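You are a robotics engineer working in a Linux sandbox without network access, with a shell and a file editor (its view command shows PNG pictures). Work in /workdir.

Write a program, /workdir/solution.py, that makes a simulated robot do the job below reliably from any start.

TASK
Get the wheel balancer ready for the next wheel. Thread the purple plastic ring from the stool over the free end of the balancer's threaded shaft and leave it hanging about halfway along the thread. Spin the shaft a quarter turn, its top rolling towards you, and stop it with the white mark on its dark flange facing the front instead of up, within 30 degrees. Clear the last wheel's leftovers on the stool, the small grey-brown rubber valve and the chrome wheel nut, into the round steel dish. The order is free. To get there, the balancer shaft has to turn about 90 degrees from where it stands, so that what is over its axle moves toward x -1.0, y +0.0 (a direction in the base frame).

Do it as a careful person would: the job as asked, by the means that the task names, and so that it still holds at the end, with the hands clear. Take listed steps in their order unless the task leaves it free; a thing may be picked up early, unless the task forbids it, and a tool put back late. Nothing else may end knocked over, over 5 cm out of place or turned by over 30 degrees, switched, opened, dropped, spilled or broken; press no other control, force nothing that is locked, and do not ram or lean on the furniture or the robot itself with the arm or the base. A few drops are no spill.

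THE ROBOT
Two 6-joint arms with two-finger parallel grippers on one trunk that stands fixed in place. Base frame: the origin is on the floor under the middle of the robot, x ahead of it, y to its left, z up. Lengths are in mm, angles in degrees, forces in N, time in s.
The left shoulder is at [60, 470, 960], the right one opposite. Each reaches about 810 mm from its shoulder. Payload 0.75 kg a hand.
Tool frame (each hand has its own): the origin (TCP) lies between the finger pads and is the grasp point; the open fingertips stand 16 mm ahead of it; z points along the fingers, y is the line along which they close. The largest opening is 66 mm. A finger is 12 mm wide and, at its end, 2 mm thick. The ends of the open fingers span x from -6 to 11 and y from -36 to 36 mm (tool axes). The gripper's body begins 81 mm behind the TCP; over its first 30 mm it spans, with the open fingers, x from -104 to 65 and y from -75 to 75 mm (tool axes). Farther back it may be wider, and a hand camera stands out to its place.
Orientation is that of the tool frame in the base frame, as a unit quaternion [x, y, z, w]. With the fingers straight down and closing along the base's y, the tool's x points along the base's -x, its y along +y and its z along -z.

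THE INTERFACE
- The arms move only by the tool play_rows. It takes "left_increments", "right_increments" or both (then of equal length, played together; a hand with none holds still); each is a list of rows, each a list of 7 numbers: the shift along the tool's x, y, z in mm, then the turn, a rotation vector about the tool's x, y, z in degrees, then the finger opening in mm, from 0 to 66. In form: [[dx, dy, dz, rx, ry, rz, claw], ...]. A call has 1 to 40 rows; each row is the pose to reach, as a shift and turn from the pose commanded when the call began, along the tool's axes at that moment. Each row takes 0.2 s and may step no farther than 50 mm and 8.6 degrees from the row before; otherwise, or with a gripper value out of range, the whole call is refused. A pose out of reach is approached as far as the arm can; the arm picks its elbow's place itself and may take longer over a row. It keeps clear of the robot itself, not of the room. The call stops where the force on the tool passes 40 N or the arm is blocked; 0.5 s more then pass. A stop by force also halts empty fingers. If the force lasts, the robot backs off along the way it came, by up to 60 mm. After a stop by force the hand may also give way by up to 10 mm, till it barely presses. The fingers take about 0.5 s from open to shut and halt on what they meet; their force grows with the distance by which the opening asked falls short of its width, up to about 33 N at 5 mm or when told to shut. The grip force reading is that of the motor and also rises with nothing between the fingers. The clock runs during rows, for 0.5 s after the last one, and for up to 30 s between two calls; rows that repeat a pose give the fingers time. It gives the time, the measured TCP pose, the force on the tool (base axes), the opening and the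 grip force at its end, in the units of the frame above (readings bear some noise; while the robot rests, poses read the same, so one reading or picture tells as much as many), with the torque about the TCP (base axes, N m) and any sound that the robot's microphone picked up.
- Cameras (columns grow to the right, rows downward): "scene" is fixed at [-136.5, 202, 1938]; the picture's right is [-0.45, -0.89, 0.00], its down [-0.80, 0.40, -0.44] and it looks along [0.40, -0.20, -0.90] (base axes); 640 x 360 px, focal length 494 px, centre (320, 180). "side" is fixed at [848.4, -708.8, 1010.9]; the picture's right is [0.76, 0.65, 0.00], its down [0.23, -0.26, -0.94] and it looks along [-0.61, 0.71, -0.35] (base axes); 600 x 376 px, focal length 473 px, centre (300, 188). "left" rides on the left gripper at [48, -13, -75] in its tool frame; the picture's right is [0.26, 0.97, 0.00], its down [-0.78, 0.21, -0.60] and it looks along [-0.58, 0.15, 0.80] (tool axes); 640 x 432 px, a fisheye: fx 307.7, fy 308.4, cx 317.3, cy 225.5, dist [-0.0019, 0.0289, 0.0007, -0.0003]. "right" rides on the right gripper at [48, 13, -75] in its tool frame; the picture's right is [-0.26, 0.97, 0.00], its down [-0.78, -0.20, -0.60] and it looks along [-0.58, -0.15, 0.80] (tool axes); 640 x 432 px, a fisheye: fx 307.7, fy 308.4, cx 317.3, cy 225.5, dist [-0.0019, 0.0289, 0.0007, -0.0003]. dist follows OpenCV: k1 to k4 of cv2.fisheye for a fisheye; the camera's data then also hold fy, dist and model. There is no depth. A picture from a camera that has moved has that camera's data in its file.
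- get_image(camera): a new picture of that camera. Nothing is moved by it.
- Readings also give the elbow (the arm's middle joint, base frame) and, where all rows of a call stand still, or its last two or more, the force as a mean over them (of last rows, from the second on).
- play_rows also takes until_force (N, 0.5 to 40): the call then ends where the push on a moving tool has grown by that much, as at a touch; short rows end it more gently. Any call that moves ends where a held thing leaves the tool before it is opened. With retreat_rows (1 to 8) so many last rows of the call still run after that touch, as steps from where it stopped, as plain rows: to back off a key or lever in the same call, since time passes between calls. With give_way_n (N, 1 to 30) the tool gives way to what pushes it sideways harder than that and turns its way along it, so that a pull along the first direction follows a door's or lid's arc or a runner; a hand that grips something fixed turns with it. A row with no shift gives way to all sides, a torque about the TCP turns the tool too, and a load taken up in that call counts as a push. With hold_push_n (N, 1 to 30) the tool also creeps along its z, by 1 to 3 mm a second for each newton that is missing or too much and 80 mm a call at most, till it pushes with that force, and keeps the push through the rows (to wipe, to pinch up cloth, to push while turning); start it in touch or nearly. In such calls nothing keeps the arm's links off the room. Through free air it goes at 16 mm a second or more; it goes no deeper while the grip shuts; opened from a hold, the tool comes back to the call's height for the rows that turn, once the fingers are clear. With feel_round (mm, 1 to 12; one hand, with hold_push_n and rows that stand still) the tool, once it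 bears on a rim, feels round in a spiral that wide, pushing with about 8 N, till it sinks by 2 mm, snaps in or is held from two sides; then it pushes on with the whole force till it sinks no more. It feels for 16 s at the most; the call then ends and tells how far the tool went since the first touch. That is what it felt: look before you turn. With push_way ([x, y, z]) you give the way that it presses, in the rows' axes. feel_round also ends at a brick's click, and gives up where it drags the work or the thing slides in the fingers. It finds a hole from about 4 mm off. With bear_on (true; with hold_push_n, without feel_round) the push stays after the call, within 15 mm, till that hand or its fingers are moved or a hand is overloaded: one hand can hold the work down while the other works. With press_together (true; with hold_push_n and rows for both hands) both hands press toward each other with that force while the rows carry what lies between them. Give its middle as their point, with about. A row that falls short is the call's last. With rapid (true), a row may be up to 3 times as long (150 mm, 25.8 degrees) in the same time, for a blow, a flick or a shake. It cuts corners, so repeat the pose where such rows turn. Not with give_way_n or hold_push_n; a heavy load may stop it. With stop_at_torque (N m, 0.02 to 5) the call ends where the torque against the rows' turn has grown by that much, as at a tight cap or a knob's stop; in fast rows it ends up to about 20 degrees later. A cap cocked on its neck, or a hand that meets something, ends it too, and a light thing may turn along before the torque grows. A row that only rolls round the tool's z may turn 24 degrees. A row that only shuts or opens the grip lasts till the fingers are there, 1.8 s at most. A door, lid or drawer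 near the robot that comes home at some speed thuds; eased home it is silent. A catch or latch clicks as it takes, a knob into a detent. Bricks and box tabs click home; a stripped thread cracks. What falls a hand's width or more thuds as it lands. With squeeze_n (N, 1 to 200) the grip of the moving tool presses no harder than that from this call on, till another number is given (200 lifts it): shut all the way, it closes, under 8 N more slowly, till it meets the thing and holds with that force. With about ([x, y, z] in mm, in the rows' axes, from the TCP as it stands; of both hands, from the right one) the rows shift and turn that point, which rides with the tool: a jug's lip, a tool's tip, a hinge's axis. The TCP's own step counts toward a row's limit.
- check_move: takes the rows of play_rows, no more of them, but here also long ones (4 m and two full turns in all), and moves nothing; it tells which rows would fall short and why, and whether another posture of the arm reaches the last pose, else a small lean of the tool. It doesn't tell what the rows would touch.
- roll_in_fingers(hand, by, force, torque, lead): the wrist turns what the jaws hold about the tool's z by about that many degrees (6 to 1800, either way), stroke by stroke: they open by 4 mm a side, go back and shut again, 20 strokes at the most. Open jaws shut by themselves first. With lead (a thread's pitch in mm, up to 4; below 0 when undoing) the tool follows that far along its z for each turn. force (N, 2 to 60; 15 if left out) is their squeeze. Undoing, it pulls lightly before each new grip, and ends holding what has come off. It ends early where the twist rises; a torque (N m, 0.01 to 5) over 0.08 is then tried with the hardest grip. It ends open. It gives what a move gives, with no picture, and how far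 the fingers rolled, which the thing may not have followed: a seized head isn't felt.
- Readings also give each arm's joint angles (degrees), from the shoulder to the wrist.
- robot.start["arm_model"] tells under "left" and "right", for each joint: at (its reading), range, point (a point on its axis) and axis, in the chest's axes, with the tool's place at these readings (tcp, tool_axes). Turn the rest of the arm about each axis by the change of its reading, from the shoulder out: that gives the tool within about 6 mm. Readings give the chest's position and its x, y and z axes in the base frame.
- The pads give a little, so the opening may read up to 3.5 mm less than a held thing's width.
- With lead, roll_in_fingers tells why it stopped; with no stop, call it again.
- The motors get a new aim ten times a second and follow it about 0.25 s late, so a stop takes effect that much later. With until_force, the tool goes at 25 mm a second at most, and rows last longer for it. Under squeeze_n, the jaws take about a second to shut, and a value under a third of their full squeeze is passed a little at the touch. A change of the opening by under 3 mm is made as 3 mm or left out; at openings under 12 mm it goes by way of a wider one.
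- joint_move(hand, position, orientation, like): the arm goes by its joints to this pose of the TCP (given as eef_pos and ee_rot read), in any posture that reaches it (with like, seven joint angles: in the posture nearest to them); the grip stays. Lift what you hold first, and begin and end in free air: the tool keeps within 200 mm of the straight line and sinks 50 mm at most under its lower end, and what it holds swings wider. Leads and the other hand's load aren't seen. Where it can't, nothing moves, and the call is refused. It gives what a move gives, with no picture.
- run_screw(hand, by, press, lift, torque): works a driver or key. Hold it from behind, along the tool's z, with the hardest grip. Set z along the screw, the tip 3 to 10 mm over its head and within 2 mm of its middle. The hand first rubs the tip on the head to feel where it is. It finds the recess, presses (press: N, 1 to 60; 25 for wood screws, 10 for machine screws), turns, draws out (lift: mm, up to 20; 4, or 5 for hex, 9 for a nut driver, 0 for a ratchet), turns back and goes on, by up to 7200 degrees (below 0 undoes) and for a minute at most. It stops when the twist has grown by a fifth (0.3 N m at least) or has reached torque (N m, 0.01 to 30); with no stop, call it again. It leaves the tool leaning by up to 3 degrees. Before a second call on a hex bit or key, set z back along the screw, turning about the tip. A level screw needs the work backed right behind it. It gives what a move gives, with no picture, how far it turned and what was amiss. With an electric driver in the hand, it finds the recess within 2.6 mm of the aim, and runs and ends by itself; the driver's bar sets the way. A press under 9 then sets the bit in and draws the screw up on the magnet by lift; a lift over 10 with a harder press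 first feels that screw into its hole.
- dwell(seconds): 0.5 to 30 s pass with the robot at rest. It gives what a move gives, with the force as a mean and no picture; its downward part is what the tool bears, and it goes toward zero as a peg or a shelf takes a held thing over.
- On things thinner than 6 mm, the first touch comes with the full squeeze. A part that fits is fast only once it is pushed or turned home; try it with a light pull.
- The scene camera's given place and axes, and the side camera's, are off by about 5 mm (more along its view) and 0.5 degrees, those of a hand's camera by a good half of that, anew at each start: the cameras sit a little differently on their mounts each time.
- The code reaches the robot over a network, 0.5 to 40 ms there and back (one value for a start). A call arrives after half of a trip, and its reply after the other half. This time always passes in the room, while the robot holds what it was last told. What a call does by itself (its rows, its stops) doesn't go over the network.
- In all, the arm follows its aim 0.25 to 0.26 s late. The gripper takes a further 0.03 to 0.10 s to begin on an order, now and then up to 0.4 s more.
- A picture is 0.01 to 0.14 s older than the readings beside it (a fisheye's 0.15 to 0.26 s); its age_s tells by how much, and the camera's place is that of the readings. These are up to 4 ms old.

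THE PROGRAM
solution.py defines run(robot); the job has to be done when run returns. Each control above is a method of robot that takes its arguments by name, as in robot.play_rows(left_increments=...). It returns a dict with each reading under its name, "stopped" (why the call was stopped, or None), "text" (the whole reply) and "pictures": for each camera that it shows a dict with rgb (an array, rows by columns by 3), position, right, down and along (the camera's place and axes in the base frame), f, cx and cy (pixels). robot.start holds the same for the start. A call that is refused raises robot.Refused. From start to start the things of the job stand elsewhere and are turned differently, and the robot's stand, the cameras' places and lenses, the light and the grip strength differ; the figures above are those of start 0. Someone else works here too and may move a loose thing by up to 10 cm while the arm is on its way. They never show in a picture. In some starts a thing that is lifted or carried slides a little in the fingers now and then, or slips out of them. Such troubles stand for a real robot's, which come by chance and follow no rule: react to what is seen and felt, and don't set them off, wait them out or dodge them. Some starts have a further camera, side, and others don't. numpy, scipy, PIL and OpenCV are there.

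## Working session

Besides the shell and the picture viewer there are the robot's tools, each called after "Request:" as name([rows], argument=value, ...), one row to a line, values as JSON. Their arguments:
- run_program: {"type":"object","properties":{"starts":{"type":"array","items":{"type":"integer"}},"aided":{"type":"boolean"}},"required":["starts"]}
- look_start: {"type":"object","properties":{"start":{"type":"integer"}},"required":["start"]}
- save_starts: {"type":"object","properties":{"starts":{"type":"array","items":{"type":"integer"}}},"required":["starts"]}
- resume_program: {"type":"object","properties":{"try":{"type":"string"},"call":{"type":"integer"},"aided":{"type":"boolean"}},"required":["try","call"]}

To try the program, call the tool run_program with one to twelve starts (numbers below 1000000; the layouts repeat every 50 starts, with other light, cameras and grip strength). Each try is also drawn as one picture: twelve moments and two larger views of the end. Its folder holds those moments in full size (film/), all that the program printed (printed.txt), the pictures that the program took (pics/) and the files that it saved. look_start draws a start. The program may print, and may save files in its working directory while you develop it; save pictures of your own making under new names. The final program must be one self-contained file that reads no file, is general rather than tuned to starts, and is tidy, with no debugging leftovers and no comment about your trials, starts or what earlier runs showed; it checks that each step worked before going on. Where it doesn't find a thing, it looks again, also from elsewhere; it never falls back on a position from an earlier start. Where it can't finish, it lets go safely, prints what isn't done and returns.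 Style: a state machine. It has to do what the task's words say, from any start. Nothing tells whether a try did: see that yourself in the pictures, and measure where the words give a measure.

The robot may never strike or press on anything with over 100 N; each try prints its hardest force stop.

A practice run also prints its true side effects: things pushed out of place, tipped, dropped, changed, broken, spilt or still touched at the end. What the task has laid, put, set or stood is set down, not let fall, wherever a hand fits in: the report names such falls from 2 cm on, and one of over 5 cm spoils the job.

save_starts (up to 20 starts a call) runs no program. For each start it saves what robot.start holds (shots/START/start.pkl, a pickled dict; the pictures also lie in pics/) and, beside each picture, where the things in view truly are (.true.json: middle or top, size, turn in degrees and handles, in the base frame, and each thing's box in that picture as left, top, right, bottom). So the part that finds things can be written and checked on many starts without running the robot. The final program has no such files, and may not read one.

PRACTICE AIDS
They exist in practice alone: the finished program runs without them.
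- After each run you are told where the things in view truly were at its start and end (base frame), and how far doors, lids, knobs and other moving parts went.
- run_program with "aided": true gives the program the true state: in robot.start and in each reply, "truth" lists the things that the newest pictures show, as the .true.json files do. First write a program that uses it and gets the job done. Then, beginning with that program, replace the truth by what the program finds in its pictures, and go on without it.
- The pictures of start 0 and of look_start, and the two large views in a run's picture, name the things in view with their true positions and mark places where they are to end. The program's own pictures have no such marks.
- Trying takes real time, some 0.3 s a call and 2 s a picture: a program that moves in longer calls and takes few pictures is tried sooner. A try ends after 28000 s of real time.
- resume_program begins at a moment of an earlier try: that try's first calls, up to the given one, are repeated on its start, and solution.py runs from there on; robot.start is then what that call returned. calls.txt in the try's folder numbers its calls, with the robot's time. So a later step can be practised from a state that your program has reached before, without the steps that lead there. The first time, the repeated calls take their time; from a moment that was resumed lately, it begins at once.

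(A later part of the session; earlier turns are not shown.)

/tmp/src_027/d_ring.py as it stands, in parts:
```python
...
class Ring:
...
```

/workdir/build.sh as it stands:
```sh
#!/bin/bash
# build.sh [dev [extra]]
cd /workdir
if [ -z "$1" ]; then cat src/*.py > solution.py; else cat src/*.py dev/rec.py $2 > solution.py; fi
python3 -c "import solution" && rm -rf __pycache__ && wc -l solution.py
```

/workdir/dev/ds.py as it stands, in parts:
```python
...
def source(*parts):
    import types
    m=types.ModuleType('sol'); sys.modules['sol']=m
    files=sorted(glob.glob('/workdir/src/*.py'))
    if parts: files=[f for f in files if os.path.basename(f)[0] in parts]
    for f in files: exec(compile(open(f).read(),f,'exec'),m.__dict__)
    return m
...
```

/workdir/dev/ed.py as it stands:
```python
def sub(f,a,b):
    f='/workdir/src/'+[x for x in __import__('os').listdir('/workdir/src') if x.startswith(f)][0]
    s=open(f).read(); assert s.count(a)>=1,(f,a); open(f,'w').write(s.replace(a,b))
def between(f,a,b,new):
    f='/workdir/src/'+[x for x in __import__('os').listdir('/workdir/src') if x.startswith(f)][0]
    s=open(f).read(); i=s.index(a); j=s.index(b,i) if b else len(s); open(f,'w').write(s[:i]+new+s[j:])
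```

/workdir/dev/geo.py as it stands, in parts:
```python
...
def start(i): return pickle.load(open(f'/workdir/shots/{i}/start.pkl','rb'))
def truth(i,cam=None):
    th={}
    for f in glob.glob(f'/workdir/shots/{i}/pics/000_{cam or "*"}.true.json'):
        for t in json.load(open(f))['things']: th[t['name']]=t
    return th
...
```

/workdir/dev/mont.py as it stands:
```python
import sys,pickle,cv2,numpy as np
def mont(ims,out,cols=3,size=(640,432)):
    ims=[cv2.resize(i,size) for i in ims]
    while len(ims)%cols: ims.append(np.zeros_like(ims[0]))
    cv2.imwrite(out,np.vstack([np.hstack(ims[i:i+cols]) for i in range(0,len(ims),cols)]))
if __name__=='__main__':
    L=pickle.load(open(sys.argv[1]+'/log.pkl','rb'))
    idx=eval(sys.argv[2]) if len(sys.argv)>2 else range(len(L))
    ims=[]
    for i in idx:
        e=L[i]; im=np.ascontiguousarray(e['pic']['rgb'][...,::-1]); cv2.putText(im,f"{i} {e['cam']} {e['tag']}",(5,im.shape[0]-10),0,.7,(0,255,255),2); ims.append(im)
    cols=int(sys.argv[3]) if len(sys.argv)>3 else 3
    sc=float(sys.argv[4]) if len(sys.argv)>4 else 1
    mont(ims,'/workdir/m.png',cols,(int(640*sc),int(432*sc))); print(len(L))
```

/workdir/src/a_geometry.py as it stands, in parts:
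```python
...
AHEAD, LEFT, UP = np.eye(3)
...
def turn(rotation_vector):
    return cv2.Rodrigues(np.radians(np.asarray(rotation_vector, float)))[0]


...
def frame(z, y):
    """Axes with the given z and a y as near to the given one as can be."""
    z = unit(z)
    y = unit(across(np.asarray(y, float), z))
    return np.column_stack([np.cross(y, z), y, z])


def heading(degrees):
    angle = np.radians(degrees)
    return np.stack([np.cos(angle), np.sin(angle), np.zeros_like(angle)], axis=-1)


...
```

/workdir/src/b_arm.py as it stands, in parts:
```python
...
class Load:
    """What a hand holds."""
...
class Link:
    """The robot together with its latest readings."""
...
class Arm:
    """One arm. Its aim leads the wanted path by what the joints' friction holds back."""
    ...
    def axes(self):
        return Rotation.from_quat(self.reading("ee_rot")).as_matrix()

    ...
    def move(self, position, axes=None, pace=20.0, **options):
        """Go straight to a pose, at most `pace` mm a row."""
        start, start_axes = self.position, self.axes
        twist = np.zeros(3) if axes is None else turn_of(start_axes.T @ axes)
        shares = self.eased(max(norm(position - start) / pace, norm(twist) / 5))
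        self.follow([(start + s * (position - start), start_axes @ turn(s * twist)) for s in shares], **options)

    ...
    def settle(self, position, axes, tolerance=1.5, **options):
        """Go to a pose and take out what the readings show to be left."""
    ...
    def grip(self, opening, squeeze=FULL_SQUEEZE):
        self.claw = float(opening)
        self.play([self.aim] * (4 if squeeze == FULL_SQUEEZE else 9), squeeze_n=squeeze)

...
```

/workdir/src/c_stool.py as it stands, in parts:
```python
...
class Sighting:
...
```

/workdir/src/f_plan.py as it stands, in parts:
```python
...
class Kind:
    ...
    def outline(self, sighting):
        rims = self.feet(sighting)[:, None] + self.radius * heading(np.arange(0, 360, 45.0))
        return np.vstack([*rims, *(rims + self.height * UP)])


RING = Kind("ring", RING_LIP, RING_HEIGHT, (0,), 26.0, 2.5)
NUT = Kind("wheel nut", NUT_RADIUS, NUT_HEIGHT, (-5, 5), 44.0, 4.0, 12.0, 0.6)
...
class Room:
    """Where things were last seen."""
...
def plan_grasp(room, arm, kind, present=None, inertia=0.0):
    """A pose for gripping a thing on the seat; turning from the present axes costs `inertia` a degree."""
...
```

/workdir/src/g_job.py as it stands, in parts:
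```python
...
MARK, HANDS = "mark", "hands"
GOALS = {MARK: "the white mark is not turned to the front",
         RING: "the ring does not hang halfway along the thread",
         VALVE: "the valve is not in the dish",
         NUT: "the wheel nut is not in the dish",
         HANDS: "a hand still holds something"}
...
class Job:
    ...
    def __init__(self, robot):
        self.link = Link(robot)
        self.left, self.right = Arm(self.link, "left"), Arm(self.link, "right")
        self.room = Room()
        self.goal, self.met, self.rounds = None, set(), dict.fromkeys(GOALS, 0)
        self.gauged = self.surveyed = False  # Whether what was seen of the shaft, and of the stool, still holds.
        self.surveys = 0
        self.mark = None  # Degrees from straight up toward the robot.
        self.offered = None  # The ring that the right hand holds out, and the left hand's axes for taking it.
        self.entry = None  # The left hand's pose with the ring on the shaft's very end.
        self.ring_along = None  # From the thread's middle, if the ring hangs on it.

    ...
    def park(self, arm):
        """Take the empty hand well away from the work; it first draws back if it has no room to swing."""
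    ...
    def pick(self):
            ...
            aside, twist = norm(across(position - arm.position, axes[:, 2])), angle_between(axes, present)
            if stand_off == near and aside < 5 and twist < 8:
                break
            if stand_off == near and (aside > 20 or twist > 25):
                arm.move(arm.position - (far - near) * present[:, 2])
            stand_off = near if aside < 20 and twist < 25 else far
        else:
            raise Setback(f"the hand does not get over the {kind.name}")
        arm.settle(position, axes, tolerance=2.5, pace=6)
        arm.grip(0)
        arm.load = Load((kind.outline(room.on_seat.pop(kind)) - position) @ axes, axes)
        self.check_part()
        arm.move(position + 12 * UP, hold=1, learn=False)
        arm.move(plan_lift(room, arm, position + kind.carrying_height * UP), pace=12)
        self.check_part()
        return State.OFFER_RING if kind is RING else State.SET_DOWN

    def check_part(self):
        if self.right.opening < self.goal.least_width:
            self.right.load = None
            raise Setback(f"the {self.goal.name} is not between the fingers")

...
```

```bash
cd /workdir; grep -v "find_ring\|find_lying\|find_standing\|find_stool" runs/036_start13/log.txt | cut -c1-190 | head -120
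```

```text
2   r grip 66.0 -> 66.0 0.1 F [-2.  0. -0.]
3 LOOK right survey_stool valve  {'alve': ([340.0, -356.0, 644.0], 0)}
6 LOOK right survey_stool valve  {'alve': ([340.0, -356.0, 644.0], 0)}
      find_dish [ 418.8 -267.5  635. ]  0.1s
      find_valve Sighting(centre=([ 352.1, -387.6,  635. ]), score=0.541297197341919, axis=([-0., -1.,  0.]))  0.9s
      find_valve Sighting(centre=([ 410.3, -220.7,  649. ]), score=0.03140338510274887, axis=([-1. ,  0.1,  0. ]))  0.8s
      plan_grasp [ 352.1 -385.6  654. ] y [-57.  -0.   0.] z [  0.   0. -57.] 0.0s
7   r grip 34.0 -> 34.0 0.1 F [13.  6.  2.]
9   r at [ 349.5 -387.6  731.2] err [-2.6 -2.  -2.8] F [-9. -3.  8.] w 34.0 j [ 16.  25. 131.  -0.  24. -74.]
10 LOOK right pick valve 80.0 {'alve': ([340.0, -356.0, 644.0], 0)}
      find_valve Sighting(centre=([ 339.3, -356.3,  635. ]), score=0.6548778414726257, axis=([ 0.2, -1. ,  0. ]))  0.8s
      find_dish [ 398.8 -243.4  635. ]  0.1s
      plan_grasp [ 338.9 -354.3  654. ] y [-55.8 -11.9   0. ] z [  0.   0. -57.] 0.0s
11   r at [ 341.  -354.1  733.5] err [ 2.1  0.2 -0.5] F [  3.   0. -12.] w 34.0 j [ 23.  25. 131.  -0.  24. -79.]
12 LOOK right pick valve 80.0 {'alve': ([340.0, -356.0, 644.0], 0)}
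      find_valve Sighting(centre=([ 343.3, -354.9,  635. ]), score=0.6424205303192139, axis=([ 0.1, -1. ,  0. ]))  0.8s
      find_dish [ 399.2 -237.2  635. ]  0.1s
      plan_grasp [ 342.9 -352.9  654. ] y [-55.8 -11.9   0. ] z [  0.   0. -57.] 0.0s
13   r at [ 342.2 -351.8  683.4] err [-0.7  1.1  0.4] F [-8. -4.  9.] w 34.0 j [ 23.  35. 129.  -1.  16. -78.]
14 LOOK right pick valve 29.0 {'alve': ([259.0, -372.0, 644.0], 0)}
      find_valve Sighting(centre=([ 262.7, -373.8,  635. ]), score=0.6859490275382996, axis=([-0.7, -0.7,  0. ]))  0.8s
      plan_grasp [ 271.5 -376.6  661. ] y [-43.6  25.2  26.8] z [-23.2  13.4 -50.3] 0.0s
15   r at [ 337.7 -354.4  730.8] err [-4.5 -2.6 -3.6] F [  9.   2. -13.] w 34.0 j [ 23.  25. 131.  -1.  24. -79.]
16   r at [ 306.3 -395.9  731.7] err [ 2.3 -0.5  0. ] F [-12.  -0.   6.] w 34.0 j [  5.  32. 125.  20.  49. -73.]
17 LOOK right pick valve 80.0 {'alve': ([259.0, -372.0, 644.0], 0)}
      find_valve Sighting(centre=([ 254. , -388.4,  635. ]), score=0.6615520119667053, axis=([-0.7, -0.7,  0. ]))  0.8s
      find_dish [ 387.  -267.4  635. ]  0.1s
      plan_grasp [ 262.9 -391.2  661. ] y [-43.6  25.2  26.8] z [-23.2  13.4 -50.3] 0.0s
18   r at [ 275.1 -398.1  688.3] err [ 0.5 -0.1  1.6] F [6. 1. 5.] w 34.0 j [  5.  38. 129.  25.  39. -79.]
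19 LOOK right pick valve 29.0 {'alve': ([259.0, -372.0, 644.0], 0)}
      find_valve Sighting(centre=([ 251.5, -383.1,  635. ]), score=0.6547800302505493, axis=([-0.7, -0.7,  0. ]))  0.8s
      plan_grasp [ 260.4 -385.9  661. ] y [-43.6  25.2  26.8] z [-23.2  13.4 -50.3] 0.0s
20   r at [ 260.4 -385.   661.6] err [0.  0.9 0.6] F [7. 0. 4.] w 34.0 j [  8.  44. 130.  32.  33. -83.]
21   r grip 0 -> 0.0 17.6 F [4. 0. 4.]
22   r grip 20.0 -> 20.0 0.0 F [ 3. -0.  6.]
23   r at [ 269.8 -390.7  683.3] err [0.3 0.8 0.1] F [-4.  1. -9.] w 20.0 j [  6.  39. 130.  27.  37. -79.]
24   r at [ 271.  -390.4  805.8] err [1.2 0.3 0.8] F [ 10.   1. -10.] w 20.0 j [  6.  14. 133.  19.  57. -68.]
26   r grip 66.0 -> 66.0 0.0 F [ 2.  0. -8.]
29 LOOK right survey_stool valve  {'alve': ([259.0, -372.0, 644.0], 0)}
      find_dish [ 389.4 -271.5  635. ]  0.1s
      find_valve Sighting(centre=([ 251.1, -404.2,  635. ]), score=0.562677264213562, axis=([-0.6, -0.8,  0. ]))  0.8s
      find_valve Sighting(centre=([ 361.1, -303.7,  649. ]), score=0.029168669134378433, axis=([-0.6, -0.8,  0. ]))  0.7s
      plan_grasp [ 260.2 -406.1  661. ] y [-46.   20.5  26.8] z [-24.4  10.9 -50.3] 0.0s
30   r grip 34.0 -> 34.0 0.1 F [5. 2. 3.]
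32   r at [ 291.6 -421.3  730.4] err [-3.   0.  -1.3] F [-9. -1.  9.] w 34.0 j [  2.  31. 127.  16.  49. -77.]
33 LOOK right pick valve 80.0 {'alve': ([259.0, -372.0, 644.0], 0)}
      find_valve Sighting(centre=([ 253.7, -389.6,  635. ]), score=0.6500647664070129, axis=([-0.7, -0.7,  0. ]))  0.8s
      find_dish [ 382.3 -270.1  635. ]  0.1s
      plan_grasp [ 262.5 -392.4  661. ] y [-43.6  25.2  26.8] z [-23.2  13.4 -50.3] 0.0s
34   r at [ 274.7 -399.4  685.8] err [ 0.4 -0.2 -0.9] F [ 7. -0.  4.] w 34.0 j [  5.  39. 129.  25.  38. -79.]
35 LOOK right pick valve 29.0 {'alve': ([259.0, -372.0, 644.0], 0)}
      find_valve Sighting(centre=([ 251.2, -383.6,  635. ]), score=0.6800870895385742, axis=([-0.7, -0.7,  0. ]))  0.8s
      plan_grasp [ 260.1 -386.4  661. ] y [-43.6  25.2  26.8] z [-23.2  13.4 -50.3] 0.0s
36   r at [ 273.6 -392.2  685.8] err [ 1.8  1.1 -0.9] F [ 6. -1. -9.] w 34.0 j [  6.  39. 129.  26.  38. -79.]
37 LOOK right pick valve 29.0 {'alve': ([259.0, -372.0, 644.0], 0)}
      find_valve Sighting(centre=([ 252.2, -383. ,  635. ]), score=0.6656987071037292, axis=([-0.6, -0.8,  0. ]))  0.8s
      plan_grasp [ 261.  -385.8  661. ] y [-43.6  25.2  26.8] z [-23.2  13.4 -50.3] 0.0s
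38   r at [ 259.  -386.3  660.3] err [-2.  -0.5 -0.7] F [8. 0. 4.] w 34.0 j [  8.  44. 130.  31.  33. -83.]
39   r grip 0 -> 0.0 18.3 F [5. 0. 5.]
40   r grip 20.0 -> 20.0 0.1 F [8. 1. 3.]
41   r at [ 269.7 -390.7  681.6] err [ 0.8  1.3 -0.9] F [-6.  0. -9.] w 20.0 j [  6.  40. 130.  28.  37. -80.]
42   r at [ 266.3 -392.6  804. ] err [-3.4 -1.9 -1. ] F [  9.   1. -10.] w 20.0 j [  6.  14. 134.  20.  57. -68.]
44   r grip 66.0 -> 66.0 0.0 F [ 0. -1. -8.]
47 LOOK right survey_stool valve  {'alve': ([259.0, -372.0, 644.0], 0)}
      find_dish [ 431.5 -242.6  635. ]  0.1s
      find_valve Sighting(centre=([ 281.9, -383. ,  635. ]), score=0.5667498707771301, axis=([-0.5, -0.9,  0. ]))  0.8s
      find_valve Sighting(centre=([ 391.3, -226.5,  649. ]), score=0.0179327130317688, axis=([-1.,  0.,  0.]))  0.8s
      plan_grasp [ 286.2 -380.4  657.5] y [-48.2  28.8   9.8] z [-13.3  -3.6 -55.3] 0.0s
48   r grip 34.0 -> 34.0 0.1 F [10. 10. -0.]
50   r at [ 305.5 -375.5  737. ] err [ 0.6 -0.1  1.9] F [-9. -2.  8.] w 34.0 j [ 20.  26. 129.   2.  39. -41.]
51 LOOK right pick valve 80.0 {'alve': ([259.0, -372.0, 644.0], 0)}
      find_valve Sighting(centre=([ 262. , -380.6,  635. ]), score=0.6423518061637878, axis=([-0.6, -0.8,  0. ]))  0.8s
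      find_dish [ 398.4 -241.5  635. ]  0.1s
      plan_grasp [ 268.9 -378.1  658.8] y [-43.5  33.9  14.4] z [-20.2  -3.2 -53.2] 0.0s
52   r at [ 280.8 -375.9  685.8] err [ 1.6  0.6 -0. ] F [-8. -4.  8.] w 34.0 j [ 20.  38. 127.   6.  36. -40.]
53 LOOK right pick valve 29.0 {'alve': ([259.0, -372.0, 644.0], 0)}
      find_valve Sighting(centre=([ 258.9, -377.1,  635. ]), score=0.6475521922111511, axis=([-0.6, -0.8,  0. ]))  0.8s
      plan_grasp [ 265.8 -374.5  658.8] y [-43.5  33.9  14.4] z [-20.2  -3.2 -53.2] 0.0s
54   r at [ 277.5 -372.6  685.3] err [ 1.4  0.3 -0.5] F [6. 1. 3.] w 34.0 j [ 21.  38. 127.   7.  36. -40.]
55 LOOK right pick valve 29.0 {'alve': ([259.0, -372.0, 644.0], 0)}
      find_valve Sighting(centre=([ 258.7, -376.6,  635. ]), score=0.6309167146682739, axis=([-0.6, -0.8,  0. ]))  0.8s
      plan_grasp [ 265.6 -374.1  658.8] y [-43.5  33.9  14.4] z [-20.2  -3.2 -53.2] 0.0s
56   r at [ 267.7 -374.2  658.2] err [ 2.1 -0.1 -0.6] F [6. 0. 5.] w 34.0 j [ 21.  43. 128.   8.  30. -41.]
57   r grip 0 -> 0.0 18.2 F [6. 2. 7.]
58   r grip 20.0 -> 20.0 0.1 F [6. 2. 5.]
59   r at [ 273.1 -371.9  681.3] err [-2.   0.3  0.2] F [-6. -1. -9.] w 20.0 j [ 21.  38. 128.   7.  35. -40.]
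60   r at [ 272.3 -372.4  806.8] err [-0.8 -0.5  1.8] F [ -3.  -1. -12.] w 20.0 j [ 21.  14. 130.   5.  57. -37.]
62   r grip 66.0 -> 65.8 0.1 F [ -3.  -1. -10.]
65 LOOK right survey_stool valve  {'alve': ([249.0, -364.0, 642.0], 89)}
      find_dish [ 411.9 -254.3  635. ]  0.1s
      find_valve Sighting(centre=([ 259. , -387.4,  635. ]), score=0.649516761302948, axis=([-0.7, -0.7,  0. ]))  0.8s
      find_valve Sighting(centre=([ 366.2, -281.7,  649. ]), score=0.024631932377815247, axis=([-0.7, -0.7,  0. ]))  0.8s
      plan_grasp [ 269.1 -387.6  659.8] y [-28.8  45.4  18.9] z [-26.4   4.2 -50.3] 0.0s
66   r grip 34.0 -> 33.8 0.0 F [-3. -1.  3.]
68   r at [ 303.1 -394.6  730.7] err [-3.1 -1.1  0.3] F [-10.  -2.   8.] w 33.8 j [ 10.  33. 122.  11.  53. -35.]
69 LOOK right pick valve 80.0 {'alve': ([249.0, -364.0, 642.0], 89)}
      find_valve Sighting(centre=([ 248.9, -380.8,  635. ]), score=0.7474514842033386, axis=([-0.7, -0.7,  0. ]))  0.8s
      find_dish None  0.1s
      plan_grasp [ 258.9 -382.   659.8] y [-23.9  48.1  18.9] z [-25.8   6.9 -50.3] 0.0s
70   r at [ 271.  -385.3  685.4] err [-1.1  0.2  0. ] F [8. 0. 4.] w 33.8 j [ 11.  40. 127.  19.  41. -36.]
71 LOOK right pick valve 29.0 {'alve': ([249.0, -364.0, 642.0], 89)}
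      find_valve Sighting(centre=([ 245.7, -374.3,  635. ]), score=0.7106699347496033, axis=([-0.7, -0.7,  0. ]))  0.8s
      plan_grasp [ 255.8 -375.5  659.8] y [-23.9  48.1  18.9] z [-25.8   6.9 -50.3] 0.0s
72   r at [ 268.5 -378.4  684.8] err [-0.4  0.7 -0.6] F [7. 1. 4.] w 33.8 j [ 13.  40. 127.  20.  40. -36.]
73 LOOK right pick valve 29.0 {'alve': ([249.0, -364.0, 642.0], 89)}
      find_valve Sighting(centre=([ 246.4, -373.4,  635. ]), score=0.6963384747505188, axis=([-0.7, -0.7,  0. ]))  0.8s
      plan_grasp [ 256.4 -374.7  659.8] y [-23.9  48.1  18.9] z [-25.8   6.9 -50.3] 0.0s
74   r at [ 256.4 -376.5  659.5] err [ 0.  -1.8 -0.3] F [7. 1. 4.] w 33.8 j [ 14.  44. 127.  23.  35. -38.]
75   r grip 0 -> 0.0 18.1 F [5. 1. 2.]
76   r grip 20.0 -> 20.0 0.1 F [1. 0. 3.]
77   r at [ 269.2 -377.9  678.4] err [ 3.   2.  -2.1] F [ -7.   0. -10.] w 20.0 j [ 13.  41. 126.  20.  40. -35.]
78   r at [ 269.5 -379.6  803.2] err [ 0.3 -1.7 -1.8] F [ 10.   2. -10.] w 20.0 j [ 13.  16. 130.  14.  59. -27.]
80   r grip 66.0 -> 65.8 0.1 F [  0.  -1. -10.]
83 LOOK right survey_stool valve  {'alve': ([249.0, -364.0, 642.0], 89)}
      find_dish [ 423.8 -263.   635. ]  0.1s
      find_valve Sighting(centre=([ 267.5, -394.1,  635. ]), score=0.5584104061126709, axis=([-0.7, -0.7,  0. ]))  0.8s
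      find_valve Sighting(centre=([ 392.5, -296.9,  649. ]), score=0.029258646070957184, axis=([-0.8, -0.6,  0. ]))  0.8s
      plan_grasp [ 274.6 -392.3  658.8] y [-39.7  38.3  14.4] z [-20.4  -1.1 -53.2] 0.0s
84   r grip 34.0 -> 33.8 0.0 F [11.  6.  0.]
86   r at [ 303.2 -391.5  734.3] err [-0.  -0.7  0.8] F [-9. -2.  8.] w 33.8 j [ 15.  29. 126.   6.  46. -38.]
```

```bash
cd /workdir && python3 dev/ds.py '036_start13' 'pick valve' 4 0.6 ':16'
```

```text
16
```

View /workdir/m.png

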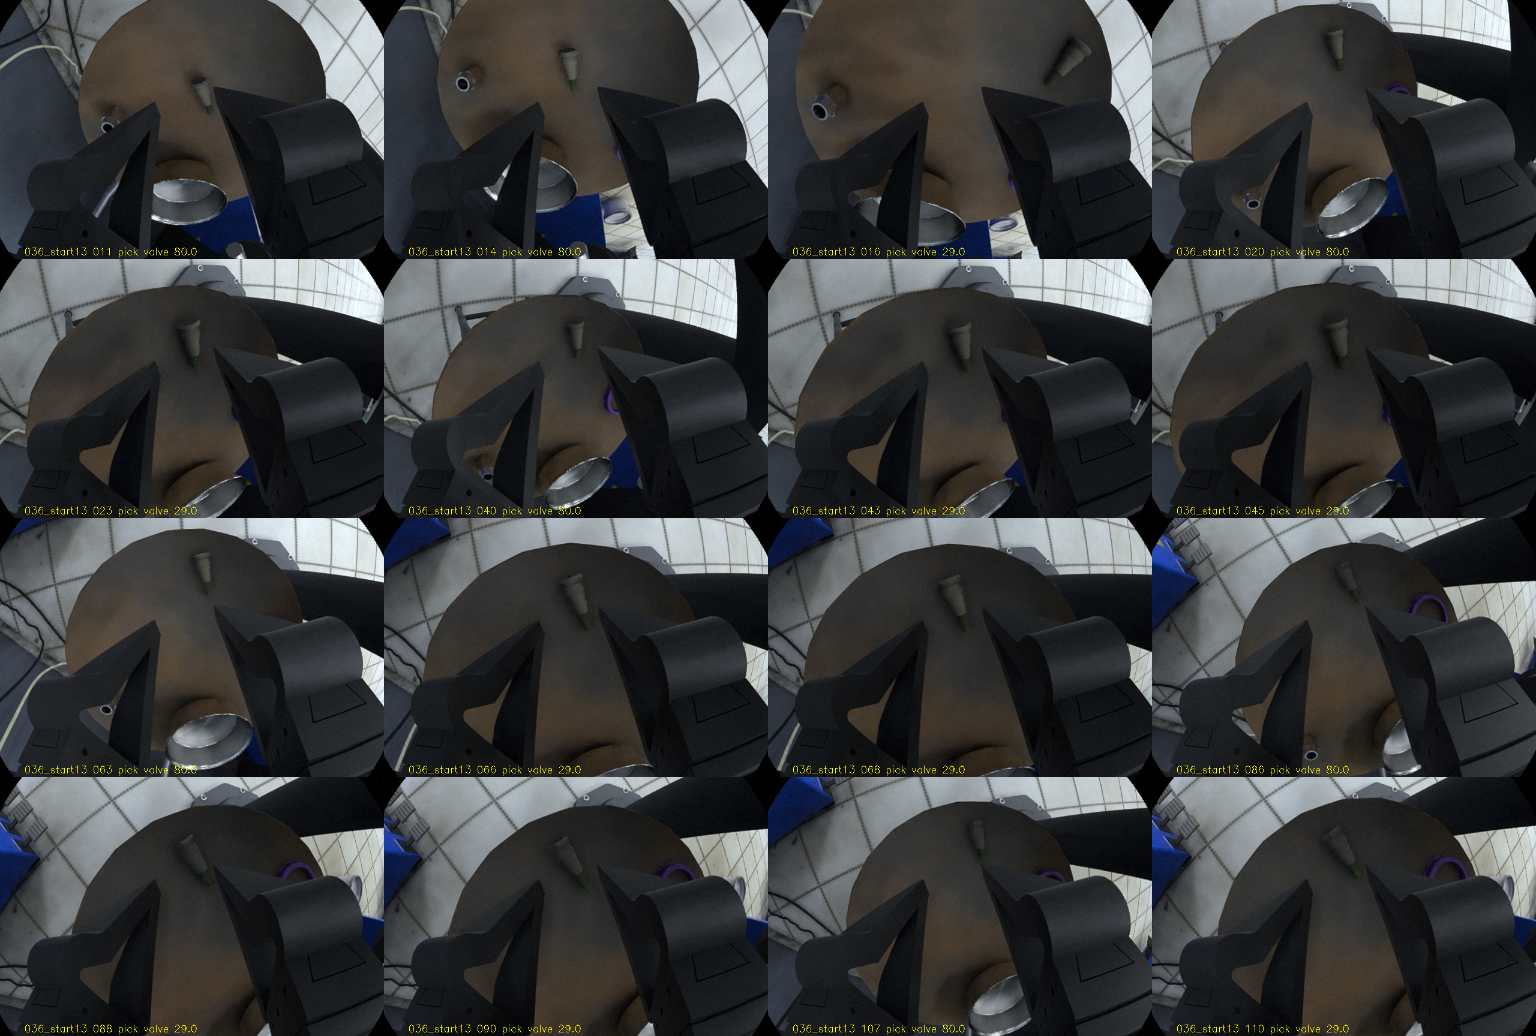

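```bash
cd /workdir && grep -A12 "LOOK right pick wheel nut 40" runs/036_start13/log.txt | cut -c1-170 | tail -14; python3 - <<'EOF'
import glob,re,numpy as np
np.set_printoptions(precision=1,suppress=True,linewidth=200)
R=[]
for f in sorted(glob.glob('/workdir/runs/0[23][0-9]*/log.txt')):
    if int(f.split('/')[-2][:3]) in (21,22,23,26): continue
    L=open(f).read().split('\n'); z=None
    for i,l in enumerate(L):
        if re.search(r'LOOK right pick ring 2\d',l) and 'Ring(' in L[i+1]:
            z=[float(v) for v in re.search(r'centre=\(\[(.*?)\]',L[i+1]).group(1).split(',')]
    if z: R.append((z[2]-639.5,int(f.split('start')[1].split('/')[0]),z[0]))
R=np.array(R); print(len(R),np.sort(R[:,0])); print(R[np.argsort(R[:,0])[:8]])
EOF
grep -c "valve is not between" runs/0[23]*/printed.txt | grep -v ":0"
```

```text
182 LOOK right pick wheel nut 40.0 {' nut': ([440.0, -371.0, 650.0], 0)}
      find_standing_nut Sighting(centre=([ 439.1, -367.6,  635. ]), score=1.018721103668213, axis=None)  0.1s
      plan_grasp [ 441.  -367.1  655. ] y [-14.8  55.1   0. ] z [  0.   0. -57.] 0.1s
183   r at [ 441.9 -366.9  655.5] err [0.9 0.2 0.5] F [-10.  -3.   9.] w 44.0 j [ 15.  47. 106.  -0.  27.   0.]
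184   r at [ 438.4 -367.6  671.8] err [-3.5 -0.7 -3.7] F [ 12.   2. -13.] w 44.0 j [ 15.  44. 108.   0.  29.  -0.]
185   r at [ 440.8 -366.7  674.2] err [-1.1  0.2 -1.3] F [ -5.  -2. -10.] w 44.0 j [ 15.  44. 107.   0.  29.  -0.]
186   r at [ 442.5 -366.5  674.5] err [ 0.6  0.4 -1. ] F [ 14.   4. -12.] w 44.0 j [ 15.  44. 107.   0.  29.  -0.]
187   r grip 0 -> 18.1 23.2 F [ 4.  2. -4.]
188   r at [ 444.6 -365.6  673.1] err [3.6 1.5 6.1] F [-2. -1. 19.] w 18.1 j [ 15.  44. 108.  -0.  27.   0.]
      plan_lift [ 395.6 -337.3  735. ]  0.0s
189   r at [ 394.5 -339.3  735.8] err [-1.1 -2.   0.8] F [ 12.   4. -12.] w 18.1 j [ 22.  29. 119.  -1.  30.   7.]
      plan_set_down [ 418.4 -246.   671.3] y [ 5.  56.8 -0.2] z [  1.2  -0.3 -57. ] 0.1s
190   r at [ 414.  -246.9  733.3] err [-4.4 -0.9 -2. ] F [-13.  -9.   5.] w 18.1 j [ 33.  37. 104.  -2.  39.  38.]
57 [-3.7 -2.6 -2.3 -2.2 -1.9 -1.9 -1.9 -1.9 -1.4 -1.4 -1.1 -1.  -0.9 -0.7 -0.7 -0.7 -0.7 -0.6 -0.5 -0.5 -0.4 -0.3 -0.3 -0.3 -0.3 -0.1 -0.1  0.1  0.1  0.3  0.3  0.6  0.7  0.7  0.7  0.8  0.8  0.9  1.1
  1.1  1.2  1.3  1.3  1.3  1.3  1.4  1.5  1.6  1.7  1.8  1.8  1.8  1.8  2.   2.1  2.2  3.2]
[[ -3.7  96.  294.6]
 [ -2.6  81.  367. ]
 [ -2.3 131.  339.1]
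 [ -2.2 100.  322.8]
 [ -1.9 121.  281. ]
 [ -1.9 140.  266.1]
 [ -1.9 133.  261.5]
 [ -1.9 127.  362.3]]
runs/031_start151/printed.txt:1
runs/036_start13/printed.txt:9
```

```bash
cd /workdir && python3 - <<'EOF'
import sys; sys.path.insert(0,'dev')
from ed import *
sub('g','''        arm.settle(position, axes, tolerance=2.5, pace=6)
        arm.grip(0)
        arm.load = Load((kind.outline(room.on_seat.pop(kind)) - position) @ axes, axes)
        self.check_part()
''','''        position = self.close_on(position, axes)
        arm.load = Load((kind.outline(room.on_seat.pop(kind)) - position) @ axes, axes)
        self.check_part()
''')
sub('g','''    def check_part(self):''','''    def close_on(self, position, axes):
        """Shut the fingers at a pose, and tell where. The hand goes deeper by as much as fingers that close aslant
        rise off the seat, and a little deeper for each earlier grip on the same thing."""
        arm, kind = self.right, self.goal
        arm.settle(position, axes, tolerance=2.5, pace=6)
        deeper = abs(axes[2, 1]) * (kind.opening - kind.least_width) / 2 + 1.5 * min(self.grips[kind], 3)
        self.grips[kind] += 1
        if deeper > 1:
            position = position + deeper * axes[:, 2]
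            arm.move(position, axes, hold=1, learn=False)
        arm.grip(0)
        return position

    def check_part(self):''')
sub('g','''        self.surveys = 0
''','''        self.surveys, self.grips = 0, dict.fromkeys(GOALS, 0)
''')
EOF
cat > /tmp/t_edge.py <<'EOF'
import sys,pickle,types,glob,json; sys.path.insert(0,'/workdir/dev')
from ds import *
S=source()
st=pickle.load(open('/workdir/shots/13/start.pkl','rb'))
class R: start=st
arm=S.Arm(S.Link(R),'right')
stool=np.array([350.,-300,635])
print('rows: x; columns: heading of the valve; lean/aslant in degrees')
for y in (-300,-370):
  for x in (205,220,235,250,265,280,295,310):
    if np.hypot(x-350,y+300)>150: continue
    row=[]
    for h in range(0,180,20):
        room=S.Room(None,stool,np.array([409.,-238,635])); room.on_seat[S.VALVE]=S.Sighting(np.array([x,y,635.]),1,S.heading(float(h)))
        try:
            p,a=S.plan_grasp(room,arm,S.VALVE); row.append('%2.0f/%2.0f'%(np.degrees(np.arccos(-a[2,2])),np.degrees(np.arcsin(abs(a[2,1])))))
        except S.Setback: row.append(' none')
    for k in (S.NUT,S.RING):
        room=S.Room(None,stool,np.array([409.,-238,635])); room.on_seat[k]=S.Sighting(np.array([x,y,635.]),1)
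        try:
            p,a=S.plan_grasp(room,arm,k); row.append(k.name[-4:]+' %2.0f/%2.0f'%(np.degrees(np.arccos(-a[2,2])),np.degrees(np.arcsin(abs(a[2,1])))))
        except S.Setback: row.append(k.name[-4:]+' none')
    print(y,x,'  '.join(row))
for s in range(50):
    for f in glob.glob(f'/workdir/shots/{s}/**/*.true.json',recursive=True):
        d=json.load(open(f)); T=d if isinstance(d,list) else d.get('things',[])
        x=[t.get('centre') for t in T if t['name']=='workshop stool']
        if x:
            if x[0][0]<380: print(s,x[0],end='; ')
            break
EOF
python3 /tmp/t_edge.py
```

```text
rows: x; columns: heading of the valve; lean/aslant in degrees
-300 205 28/ 0  28/ 0   none   none   none   none   none   none   none   nut 28/ 0  ring 21/21
-300 220 21/ 0   none   none   none  28/28  28/28   none   none   none   nut 21/ 0  ring 14/14
-300 235 14/ 0  28/19  28/19  28/28  28/28  28/28  28/28   none  28/19   nut 14/ 0  ring 14/10
-300 250 14/ 0  14/ 0  21/ 0  28/28  21/21  28/19  28/19  28/ 0  14/ 0   nut 14/ 0  ring  7/ 5
-300 265  7/ 0  14/ 0  14/ 0  21/21  14/14  14/14  28/ 0  21/ 0  14/ 0   nut  7/ 0  ring  7/ 0
-300 280  7/ 0   7/ 0  14/ 0  14/10   7/ 5   7/ 5  28/ 0  14/ 0   7/ 0   nut  7/ 0  ring  0/ 0
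-300 295  7/ 0   7/ 0   7/ 5   7/ 5   7/ 0   7/ 5  14/ 0  14/ 0   7/ 0   nut  0/ 0  ring  0/ 0
-300 310  0/ 0   0/ 0   0/ 0   0/ 0   0/ 0   0/ 0   0/ 0   0/ 0   0/ 0   nut  0/ 0  ring  0/ 0
-370 220 21/ 0  28/ 0   none   none  28/28  28/28   none   none  28/ 0   nut 28/ 0  ring 28/ 0
-370 235 28/ 0  28/19  28/ 0  28/28  28/28  28/28  28/28  28/ 0  21/ 0   nut 28/ 0  ring 21/ 0
-370 250 14/ 0  14/ 0  28/19  28/19  21/21  28/19  28/19  28/ 0  28/ 0   nut 14/ 0  ring 14/ 0
-370 265 14/ 0  14/ 0  21/15  21/21  14/14  14/14  28/ 0  21/ 0  21/ 0   nut 14/ 0  ring  7/ 0
-370 280  7/ 0   7/ 0  14/ 0  14/10   7/ 7   7/ 5  28/ 0  21/ 0  14/ 0   nut  7/ 0  ring  7/ 0
-370 295  7/ 0   7/ 0   7/ 5   7/ 5   7/ 0  14/ 0  14/ 0  14/ 0   7/ 0   nut  7/ 0  ring  7/ 0
-370 310  7/ 0   7/ 0   7/ 0   7/ 0   7/ 0   7/ 0   7/ 0   7/ 0   7/ 0   nut  7/ 0  ring  0/ 0
25 [350.0, -250.0, 318.0]; 33 [350.0, -250.0, 318.0]; 36 [350.0, -250.0, 318.0]; 40 [350.0, -250.0, 318.0]; 
```

```bash
cd /workdir && cat > dev/x_aslant.py <<'EOF'
def PREPARE(job):
    global leaning
    job.rounds[MARK]=job.rounds[RING]=job.rounds[NUT]=99
    job.park(job.left)
    if abs(job.link.robot.truth.get('chrome wheel nut',{'centre':[0,0]})['centre'][0]-440)<1: return
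    k=int(job.link.robot.start['left_eef_pos'][0]*10)%3; lean=[14,21,28][k]; print('aslant',lean)
    def leaning(yaws,leans):
        return np.array([frame(-UP,heading(yaw))@turn(s*lean*AHEAD) for yaw in yaws for s in (-1,1)])
EOF
./build.sh dev dev/x_aslant.py
```

```text
1787 solution.py
```

Request:
run_program(starts=[13,1,4,6,7,10,12,15], aided=true)

```text
start 13: the program ran to its end; ended at 50 s after 31 calls; force stops 0; side effects: none; picture: runs/037_start13/film.png
truly, at the start (base frame, mm): purple hub ring middle [261.0, -246.0, 640.0], turned -32.0 degrees; balancer shaft thread top [370.0, 90.0, 718.0], turned 0.0 degrees; balancer shaft middle [370.0, 234.0, 700.0], turned to 0.0 degrees (shut 0.0, open 360.0); perished snap-in valve middle [340.0, -356.0, 644.0], turned -179.0 degrees; top dish top [409.0, -238.0, 649.0], turned -77.0 degrees; chrome wheel nut middle [440.0, -371.0, 650.0], turned 22.0 degrees; steel parts dish middle [409.0, -238.0, 660.0], turned -77.0 degrees; balancer hood middle [666.0, 201.0, 844.0], turned to 72.0 degrees (shut 0.0, open 72.0)
truly, at the end (base frame, mm): purple hub ring middle [261.0, -246.0, 640.0], turned -32.0 degrees; balancer shaft thread top [370.0, 90.0, 718.0], turned 0.0 degrees; balancer shaft middle [370.0, 234.0, 700.0], turned to 0.0 degrees (shut 0.0, open 360.0); perished snap-in valve middle [401.0, -222.0, 658.0], turned -155.0 degrees; top dish top [409.0, -238.0, 649.0], turned -77.0 degrees; chrome wheel nut middle [440.0, -371.0, 650.0], turned 22.0 degrees; steel parts dish middle [409.0, -238.0, 660.0], turned -77.0 degrees; balancer hood middle [666.0, 201.0, 844.0], turned to 72.0 degrees (shut 0.0, open 72.0); workshop stool middle [350.0, -300.0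, 318.0], turned -90.0 degrees
truly, parts that move: balancer shaft turns from 0 (shut) to 360 (open) degrees: 0 at the start, 0 to 0 on the way, 0 at the end; balancer hood turns from 0 (shut) to 72 (open) degrees: 72 at the start, 72 to 72 on the way, 72 at the end
Not done: the white mark is not turned to the front.
Not done: the ring does not hang halfway along the thread.
Not done: the wheel nut is not in the dish.

start 1: the program ran to its end; ended at 47 s after 30 calls; force stops 0; side effects: none; picture: runs/037_start1/film.png
truly, at the start (base frame, mm): purple hub ring middle [332.0, -222.0, 640.0], turned -27.0 degrees; balancer shaft thread top [420.0, 90.0, 718.0], turned 0.0 degrees; balancer shaft middle [420.0, 234.0, 700.0], turned to 0.0 degrees (shut 0.0, open 360.0); perished snap-in valve middle [276.0, -334.0, 644.0], turned -11.0 degrees; top dish top [466.0, -274.0, 649.0], turned -163.0 degrees; chrome wheel nut middle [322.0, -320.0, 650.0], turned -129.0 degrees; steel parts dish middle [466.0, -274.0, 660.0], turned -163.0 degrees; workshop stool middle [400.0, -300.0, 318.0], turned -90.0 degrees
truly, at the end (base frame, mm): purple hub ring middle [332.0, -222.0, 640.0], turned -27.0 degrees; balancer shaft thread top [420.0, 90.0, 718.0], turned 0.0 degrees; balancer shaft middle [420.0, 234.0, 700.0], turned to 0.0 degrees (shut 0.0, open 360.0); perished snap-in valve middle [446.0, -272.0, 658.0], turned -23.0 degrees; top dish top [466.0, -274.0, 649.0], turned -163.0 degrees; chrome wheel nut middle [301.0, -264.0, 650.0], turned -126.0 degrees; steel parts dish middle [466.0, -274.0, 660.0], turned -163.0 degrees; distance gauge arm middle [457.0, 542.0, 802.0], slid to -0.0 (shut 0.0, open 190.0);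 clip-on wheel weight middle [555.0, 537.0, 939.0], turned -87.0 degrees; balancer hood middle [716.0, 201.0, 844.0], turned to 72.0 degrees (shut 0.0, open 72.0); clip-on wheel weight middle [579.0, 538.0, 939.0], turned -87.0 degrees; workshop stool middle [400.0, -300.0, 318.0], turned -90.0 degrees; clip-on wheel weight middle [602.0, 537.0, 939.0], turned -88.0 degrees
truly, parts that move: balancer shaft turns from 0 (shut) to 360 (open) degrees: 0 at the start, 0 to 0 on the way, 0 at the end; distance gauge arm slides from 0 (shut) to 190 (open) mm: -0 at the start, -0 to -0 on the way, -0 at the end; balancer hood turns from 0 (shut) to 72 (open) degrees: 72 at the start, 72 to 72 on the way, 72 at the end
aslant 14
Not done: the white mark is not turned to the front.
Not done: the ring does not hang halfway along the thread.
Not done: the wheel nut is not in the dish.

start 4: the program ran to its end; ended at 51 s after 32 calls; force stops 0; side effects: none; picture: runs/037_start4/film.png
truly, at the start (base frame, mm): purple hub ring middle [318.0, -184.0, 640.0], turned -113.0 degrees; balancer shaft thread top [420.0, 140.0, 718.0], turned 0.0 degrees; balancer shaft middle [420.0, 284.0, 700.0], turned to 0.0 degrees (shut 0.0, open 360.0); perished snap-in valve middle [317.0, -273.0, 644.0], turned 55.0 degrees; top dish top [447.0, -243.0, 649.0], turned 90.0 degrees; chrome wheel nut middle [397.0, -350.0, 650.0], turned 61.0 degrees; steel parts dish middle [447.0, -243.0, 660.0], turned 90.0 degrees; workshop stool middle [400.0, -250.0, 318.0], turned -90.0 degrees
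truly, at the end (base frame, mm): purple hub ring middle [318.0, -184.0, 640.0], turned -113.0 degrees; balancer shaft thread top [420.0, 140.0, 718.0], turned 0.0 degrees; balancer shaft middle [420.0, 284.0, 700.0], turned to 0.0 degrees (shut 0.0, open 360.0); perished snap-in valve middle [433.0, -256.0, 658.0], turned 55.0 degrees; top dish top [447.0, -243.0, 649.0], turned 90.0 degrees; chrome wheel nut middle [397.0, -350.0, 650.0], turned 61.0 degrees; steel parts dish middle [447.0, -243.0, 660.0], turned 90.0 degrees; balancer hood middle [716.0, 251.0, 844.0], turned to 72.0 degrees (shut 0.0, open 72.0); workshop stool middle [400.0, -250.0, 318.0], turned -90.0 degrees
truly, parts that move: balancer shaft turns from 0 (shut) to 360 (open) degrees: 0 at the start, 0 to 0 on the way, 0 at the end; balancer hood turns from 0 (shut) to 72 (open) degrees: 72 at the start, 72 to 72 on the way, 72 at the end; distance gauge arm slides from 0 (shut) to 190 (open) mm: -0 at the start, -0 to -0 on the way, -0 at the end
aslant 28
Not done: the white mark is not turned to the front.
Not done: the ring does not hang halfway along the thread.
Not done: the wheel nut is not in the dish.

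start 6: the program ran to its end; ended at 49 s after 30 calls; force stops 0; side effects: none; picture: runs/037_start6/film.png
truly, at the start (base frame, mm): purple hub ring middle [368.0, -375.0, 640.0], turned 67.0 degrees; balancer shaft thread top [420.0, 90.0, 718.0], turned 0.0 degrees; balancer shaft middle [420.0, 234.0, 700.0], turned to 0.0 degrees (shut 0.0, open 360.0); perished snap-in valve middle [286.0, -387.0, 644.0], turned -64.0 degrees; top dish top [457.0, -245.0, 649.0], turned 93.0 degrees; chrome wheel nut middle [446.0, -379.0, 650.0], turned 71.0 degrees; steel parts dish middle [457.0, -245.0, 660.0], turned 93.0 degrees; workshop stool middle [400.0, -300.0, 318.0], turned -90.0 degrees; balancer hood middle [716.0, 201.0, 844.0], turned to 72.0 degrees (shut 0.0, open 72.0)
truly, at the end (base frame, mm): purple hub ring middle [368.0, -375.0, 640.0], turned 67.0 degrees; balancer shaft thread top [420.0, 90.0, 718.0], turned 0.0 degrees; balancer shaft middle [420.0, 234.0, 700.0], turned to 0.0 degrees (shut 0.0, open 360.0); perished snap-in valve middle [437.0, -234.0, 658.0], turned -79.0 degrees; top dish top [457.0, -245.0, 649.0], turned 93.0 degrees; chrome wheel nut middle [446.0, -379.0, 650.0], turned 71.0 degrees; steel parts dish middle [457.0, -245.0, 660.0], turned 93.0 degrees; distance gauge arm middle [457.0, 542.0, 802.0], slid to -0.0 (shut 0.0, open 190.0); balancer hood middle [716.0, 201.0, 844.0], turned to 72.0 degrees (shut 0.0, open 72.0); workshop stool middle [400.0, -300.0, 318.0], turned -90.0 degrees
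truly, parts that move: balancer shaft turns from 0 (shut) to 360 (open) degrees: 0 at the start, 0 to 0 on the way, 0 at the end; balancer hood turns from 0 (shut) to 72 (open) degrees: 72 at the start, 72 to 72 on the way, 72 at the end; distance gauge arm slides from 0 (shut) to 190 (open) mm: -0 at the start, -0 to -0 on the way, -0 at the end
aslant 14
Not done: the white mark is not turned to the front.
Not done: the ring does not hang halfway along the thread.
Not done: the wheel nut is not in the dish.

start 7: the program ran to its end; ended at 103 s after 60 calls; force stops 0; side effects: none; picture: runs/037_start7/film.png
truly, at the start (base frame, mm): purple hub ring middle [289.0, -303.0, 640.0], turned 76.0 degrees; balancer shaft thread top [420.0, 140.0, 718.0], turned 0.0 degrees; balancer shaft middle [420.0, 284.0, 700.0], turned to 0.0 degrees (shut 0.0, open 360.0); perished snap-in valve middle [375.0, -332.0, 644.0], turned -159.0 degrees; top dish top [470.0, -201.0, 649.0], turned 113.0 degrees; chrome wheel nut middle [471.0, -359.0, 650.0], turned 112.0 degrees; steel parts dish middle [470.0, -201.0, 660.0], turned 113.0 degrees; workshop stool middle [400.0, -250.0, 318.0], turned -90.0 degrees
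truly, at the end (base frame, mm): purple hub ring middle [327.0, -261.0, 640.0], turned 75.0 degrees; balancer shaft thread top [420.0, 140.0, 718.0], turned 0.0 degrees; balancer shaft middle [420.0, 284.0, 700.0], turned to 0.0 degrees (shut 0.0, open 360.0); perished snap-in valve middle [486.0, -207.0, 658.0], turned 168.0 degrees; top dish top [470.0, -201.0, 649.0], turned 113.0 degrees; chrome wheel nut middle [471.0, -359.0, 650.0], turned 112.0 degrees; steel parts dish middle [470.0, -201.0, 660.0], turned 113.0 degrees; balancer hood middle [716.0, 251.0, 844.0], turned to 72.0 degrees (shut 0.0, open 72.0); workshop stool middle [400.0, -250.0, 318.0], turned -90.0 degrees
truly, parts that move: balancer shaft turns from 0 (shut) to 360 (open) degrees: 0 at the start, 0 to 0 on the way, 0 at the end; balancer hood turns from 0 (shut) to 72 (open) degrees: 72 at the start, 72 to 72 on the way, 72 at the end
aslant 28
Setback in SET_DOWN: the right hand finds no pose with room for it
Not done: the white mark is not turned to the front.
Not done: the ring does not hang halfway along the thread.
Not done: the wheel nut is not in the dish.

start 10: the program ran to its end; ended at 56 s after 37 calls; force stops 0; side effects: none; picture: runs/037_start10/film.png
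truly, at the start (base frame, mm): purple hub ring middle [383.0, -124.0, 640.0], turned 5.0 degrees; balancer shaft thread top [520.0, 240.0, 718.0], turned 0.0 degrees; balancer shaft middle [520.0, 384.0, 700.0], turned to 0.0 degrees (shut 0.0, open 360.0); perished snap-in valve middle [422.0, -238.0, 644.0], turned -50.0 degrees; top dish top [567.0, -124.0, 649.0], turned 166.0 degrees; chrome wheel nut middle [610.0, -239.0, 650.0], turned -152.0 degrees; steel parts dish middle [567.0, -124.0, 660.0], turned 166.0 degrees; workshop stool middle [500.0, -150.0, 318.0], turned -90.0 degrees
truly, at the end (base frame, mm): purple hub ring middle [383.0, -124.0, 640.0], turned 5.0 degrees; balancer shaft thread top [520.0, 240.0, 718.0], turned 0.0 degrees; balancer shaft middle [520.0, 384.0, 700.0], turned to 0.0 degrees (shut 0.0, open 360.0); perished snap-in valve middle [557.0, -101.0, 658.0], turned 56.0 degrees; top dish top [567.0, -120.0, 649.0], turned 172.0 degrees; chrome wheel nut middle [610.0, -239.0, 650.0], turned -152.0 degrees; steel parts dish middle [567.0, -120.0, 660.0], turned 172.0 degrees
truly, parts that move: balancer shaft turns from 0 (shut) to 360 (open) degrees: 0 at the start, 0 to 0 on the way, 0 at the end
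aslant 21
Not done: the white mark is not turned to the front.
Not done: the ring does not hang halfway along the thread.
Not done: the wheel nut is not in the dish.

start 12: the program ran to its end; ended at 73 s after 48 calls; force stops 0; side effects: none; picture: runs/037_start12/film.png
truly, at the start (base frame, mm): purple hub ring middle [415.0, -151.0, 640.0], turned 100.0 degrees; balancer shaft thread top [520.0, 240.0, 718.0], turned 0.0 degrees; balancer shaft middle [520.0, 384.0, 700.0], turned to 0.0 degrees (shut 0.0, open 360.0); perished snap-in valve middle [428.0, -234.0, 644.0], turned 108.0 degrees; top dish top [570.0, -105.0, 649.0], turned -83.0 degrees; chrome wheel nut middle [590.0, -202.0, 650.0], turned 25.0 degrees; steel parts dish middle [570.0, -105.0, 660.0], turned -83.0 degrees; balancer hood middle [816.0, 351.0, 844.0], turned to 72.0 degrees (shut 0.0, open 72.0); workshop stool middle [500.0, -150.0, 318.0], turned -90.0 degrees
truly, at the end (base frame, mm): purple hub ring middle [415.0, -151.0, 640.0], turned 100.0 degrees; balancer shaft thread top [520.0, 240.0, 718.0], turned 0.0 degrees; balancer shaft middle [520.0, 384.0, 700.0], turned to 0.0 degrees (shut 0.0, open 360.0); perished snap-in valve middle [559.0, -92.0, 658.0], turned 63.0 degrees; top dish top [570.0, -105.0, 649.0], turned -83.0 degrees; chrome wheel nut middle [590.0, -202.0, 650.0], turned 25.0 degrees
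truly, parts that move: balancer shaft turns from 0 (shut) to 360 (open) degrees: 0 at the start, 0 to 0 on the way, 0 at the end; balancer hood turns from 0 (shut) to 72 (open) degrees: 72 at the start, 72 to 72 on the way, 72 at the end
aslant 28
Setback in PICK: the valve is no longer where it was seen
Not done: the white mark is not turned to the front.
Not done: the ring does not hang halfway along the thread.
Not done: the wheel nut is not in the dish.

start 15: the program ran to its end; ended at 46 s after 30 calls; force stops 0; side effects: none; picture: runs/037_start15/film.png
truly, at the start (base frame, mm): purple hub ring middle [300.0, -175.0, 640.0], turned -84.0 degrees; balancer shaft thread top [420.0, 140.0, 718.0], turned 0.0 degrees; balancer shaft middle [420.0, 284.0, 700.0], turned to 0.0 degrees (shut 0.0, open 360.0); perished snap-in valve middle [381.0, -341.0, 644.0], turned 130.0 degrees; top dish top [460.0, -232.0, 649.0], turned 89.0 degrees; chrome wheel nut middle [295.0, -291.0, 650.0], turned -85.0 degrees; steel parts dish middle [460.0, -232.0, 660.0], turned 89.0 degrees; balancer hood middle [716.0, 251.0, 844.0], turned to 72.0 degrees (shut 0.0, open 72.0); workshop stool middle [400.0, -250.0, 318.0], turned -90.0 degrees
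truly, at the end (base frame, mm): purple hub ring middle [300.0, -175.0, 640.0], turned -84.0 degrees; balancer shaft thread top [420.0, 140.0, 718.0], turned 0.0 degrees; balancer shaft middle [420.0, 284.0, 700.0], turned to 0.0 degrees (shut 0.0, open 360.0); perished snap-in valve middle [448.0, -216.0, 658.0], turned 130.0 degrees; top dish top [460.0, -232.0, 649.0], turned 89.0 degrees; chrome wheel nut middle [295.0, -291.0, 650.0], turned -85.0 degrees; steel parts dish middle [460.0, -232.0, 660.0], turned 89.0 degrees; balancer hood middle [716.0, 251.0, 844.0], turned to 72.0 degrees (shut 0.0, open 72.0); distance gauge arm middle [458.0, 592.0, 802.0], slid to -0.0 (shut 0.0, open 190.0); workshop stool middle [400.0, -250.0, 318.0], turned -90.0 degrees
truly, parts that move: balancer shaft turns from 0 (shut) to 360 (open) degrees: 0 at the start, 0 to 0 on the way, 0 at the end; balancer hood turns from 0 (shut) to 72 (open) degrees: 72 at the start, 72 to 72 on the way, 72 at the end; distance gauge arm slides from 0 (shut) to 190 (open) mm: -0 at the start, -0 to -0 on the way, -0 at the end
aslant 21
Not done: the white mark is not turned to the front.
Not done: the ring does not hang halfway along the thread.
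Not done: the wheel nut is not in the dish.
```

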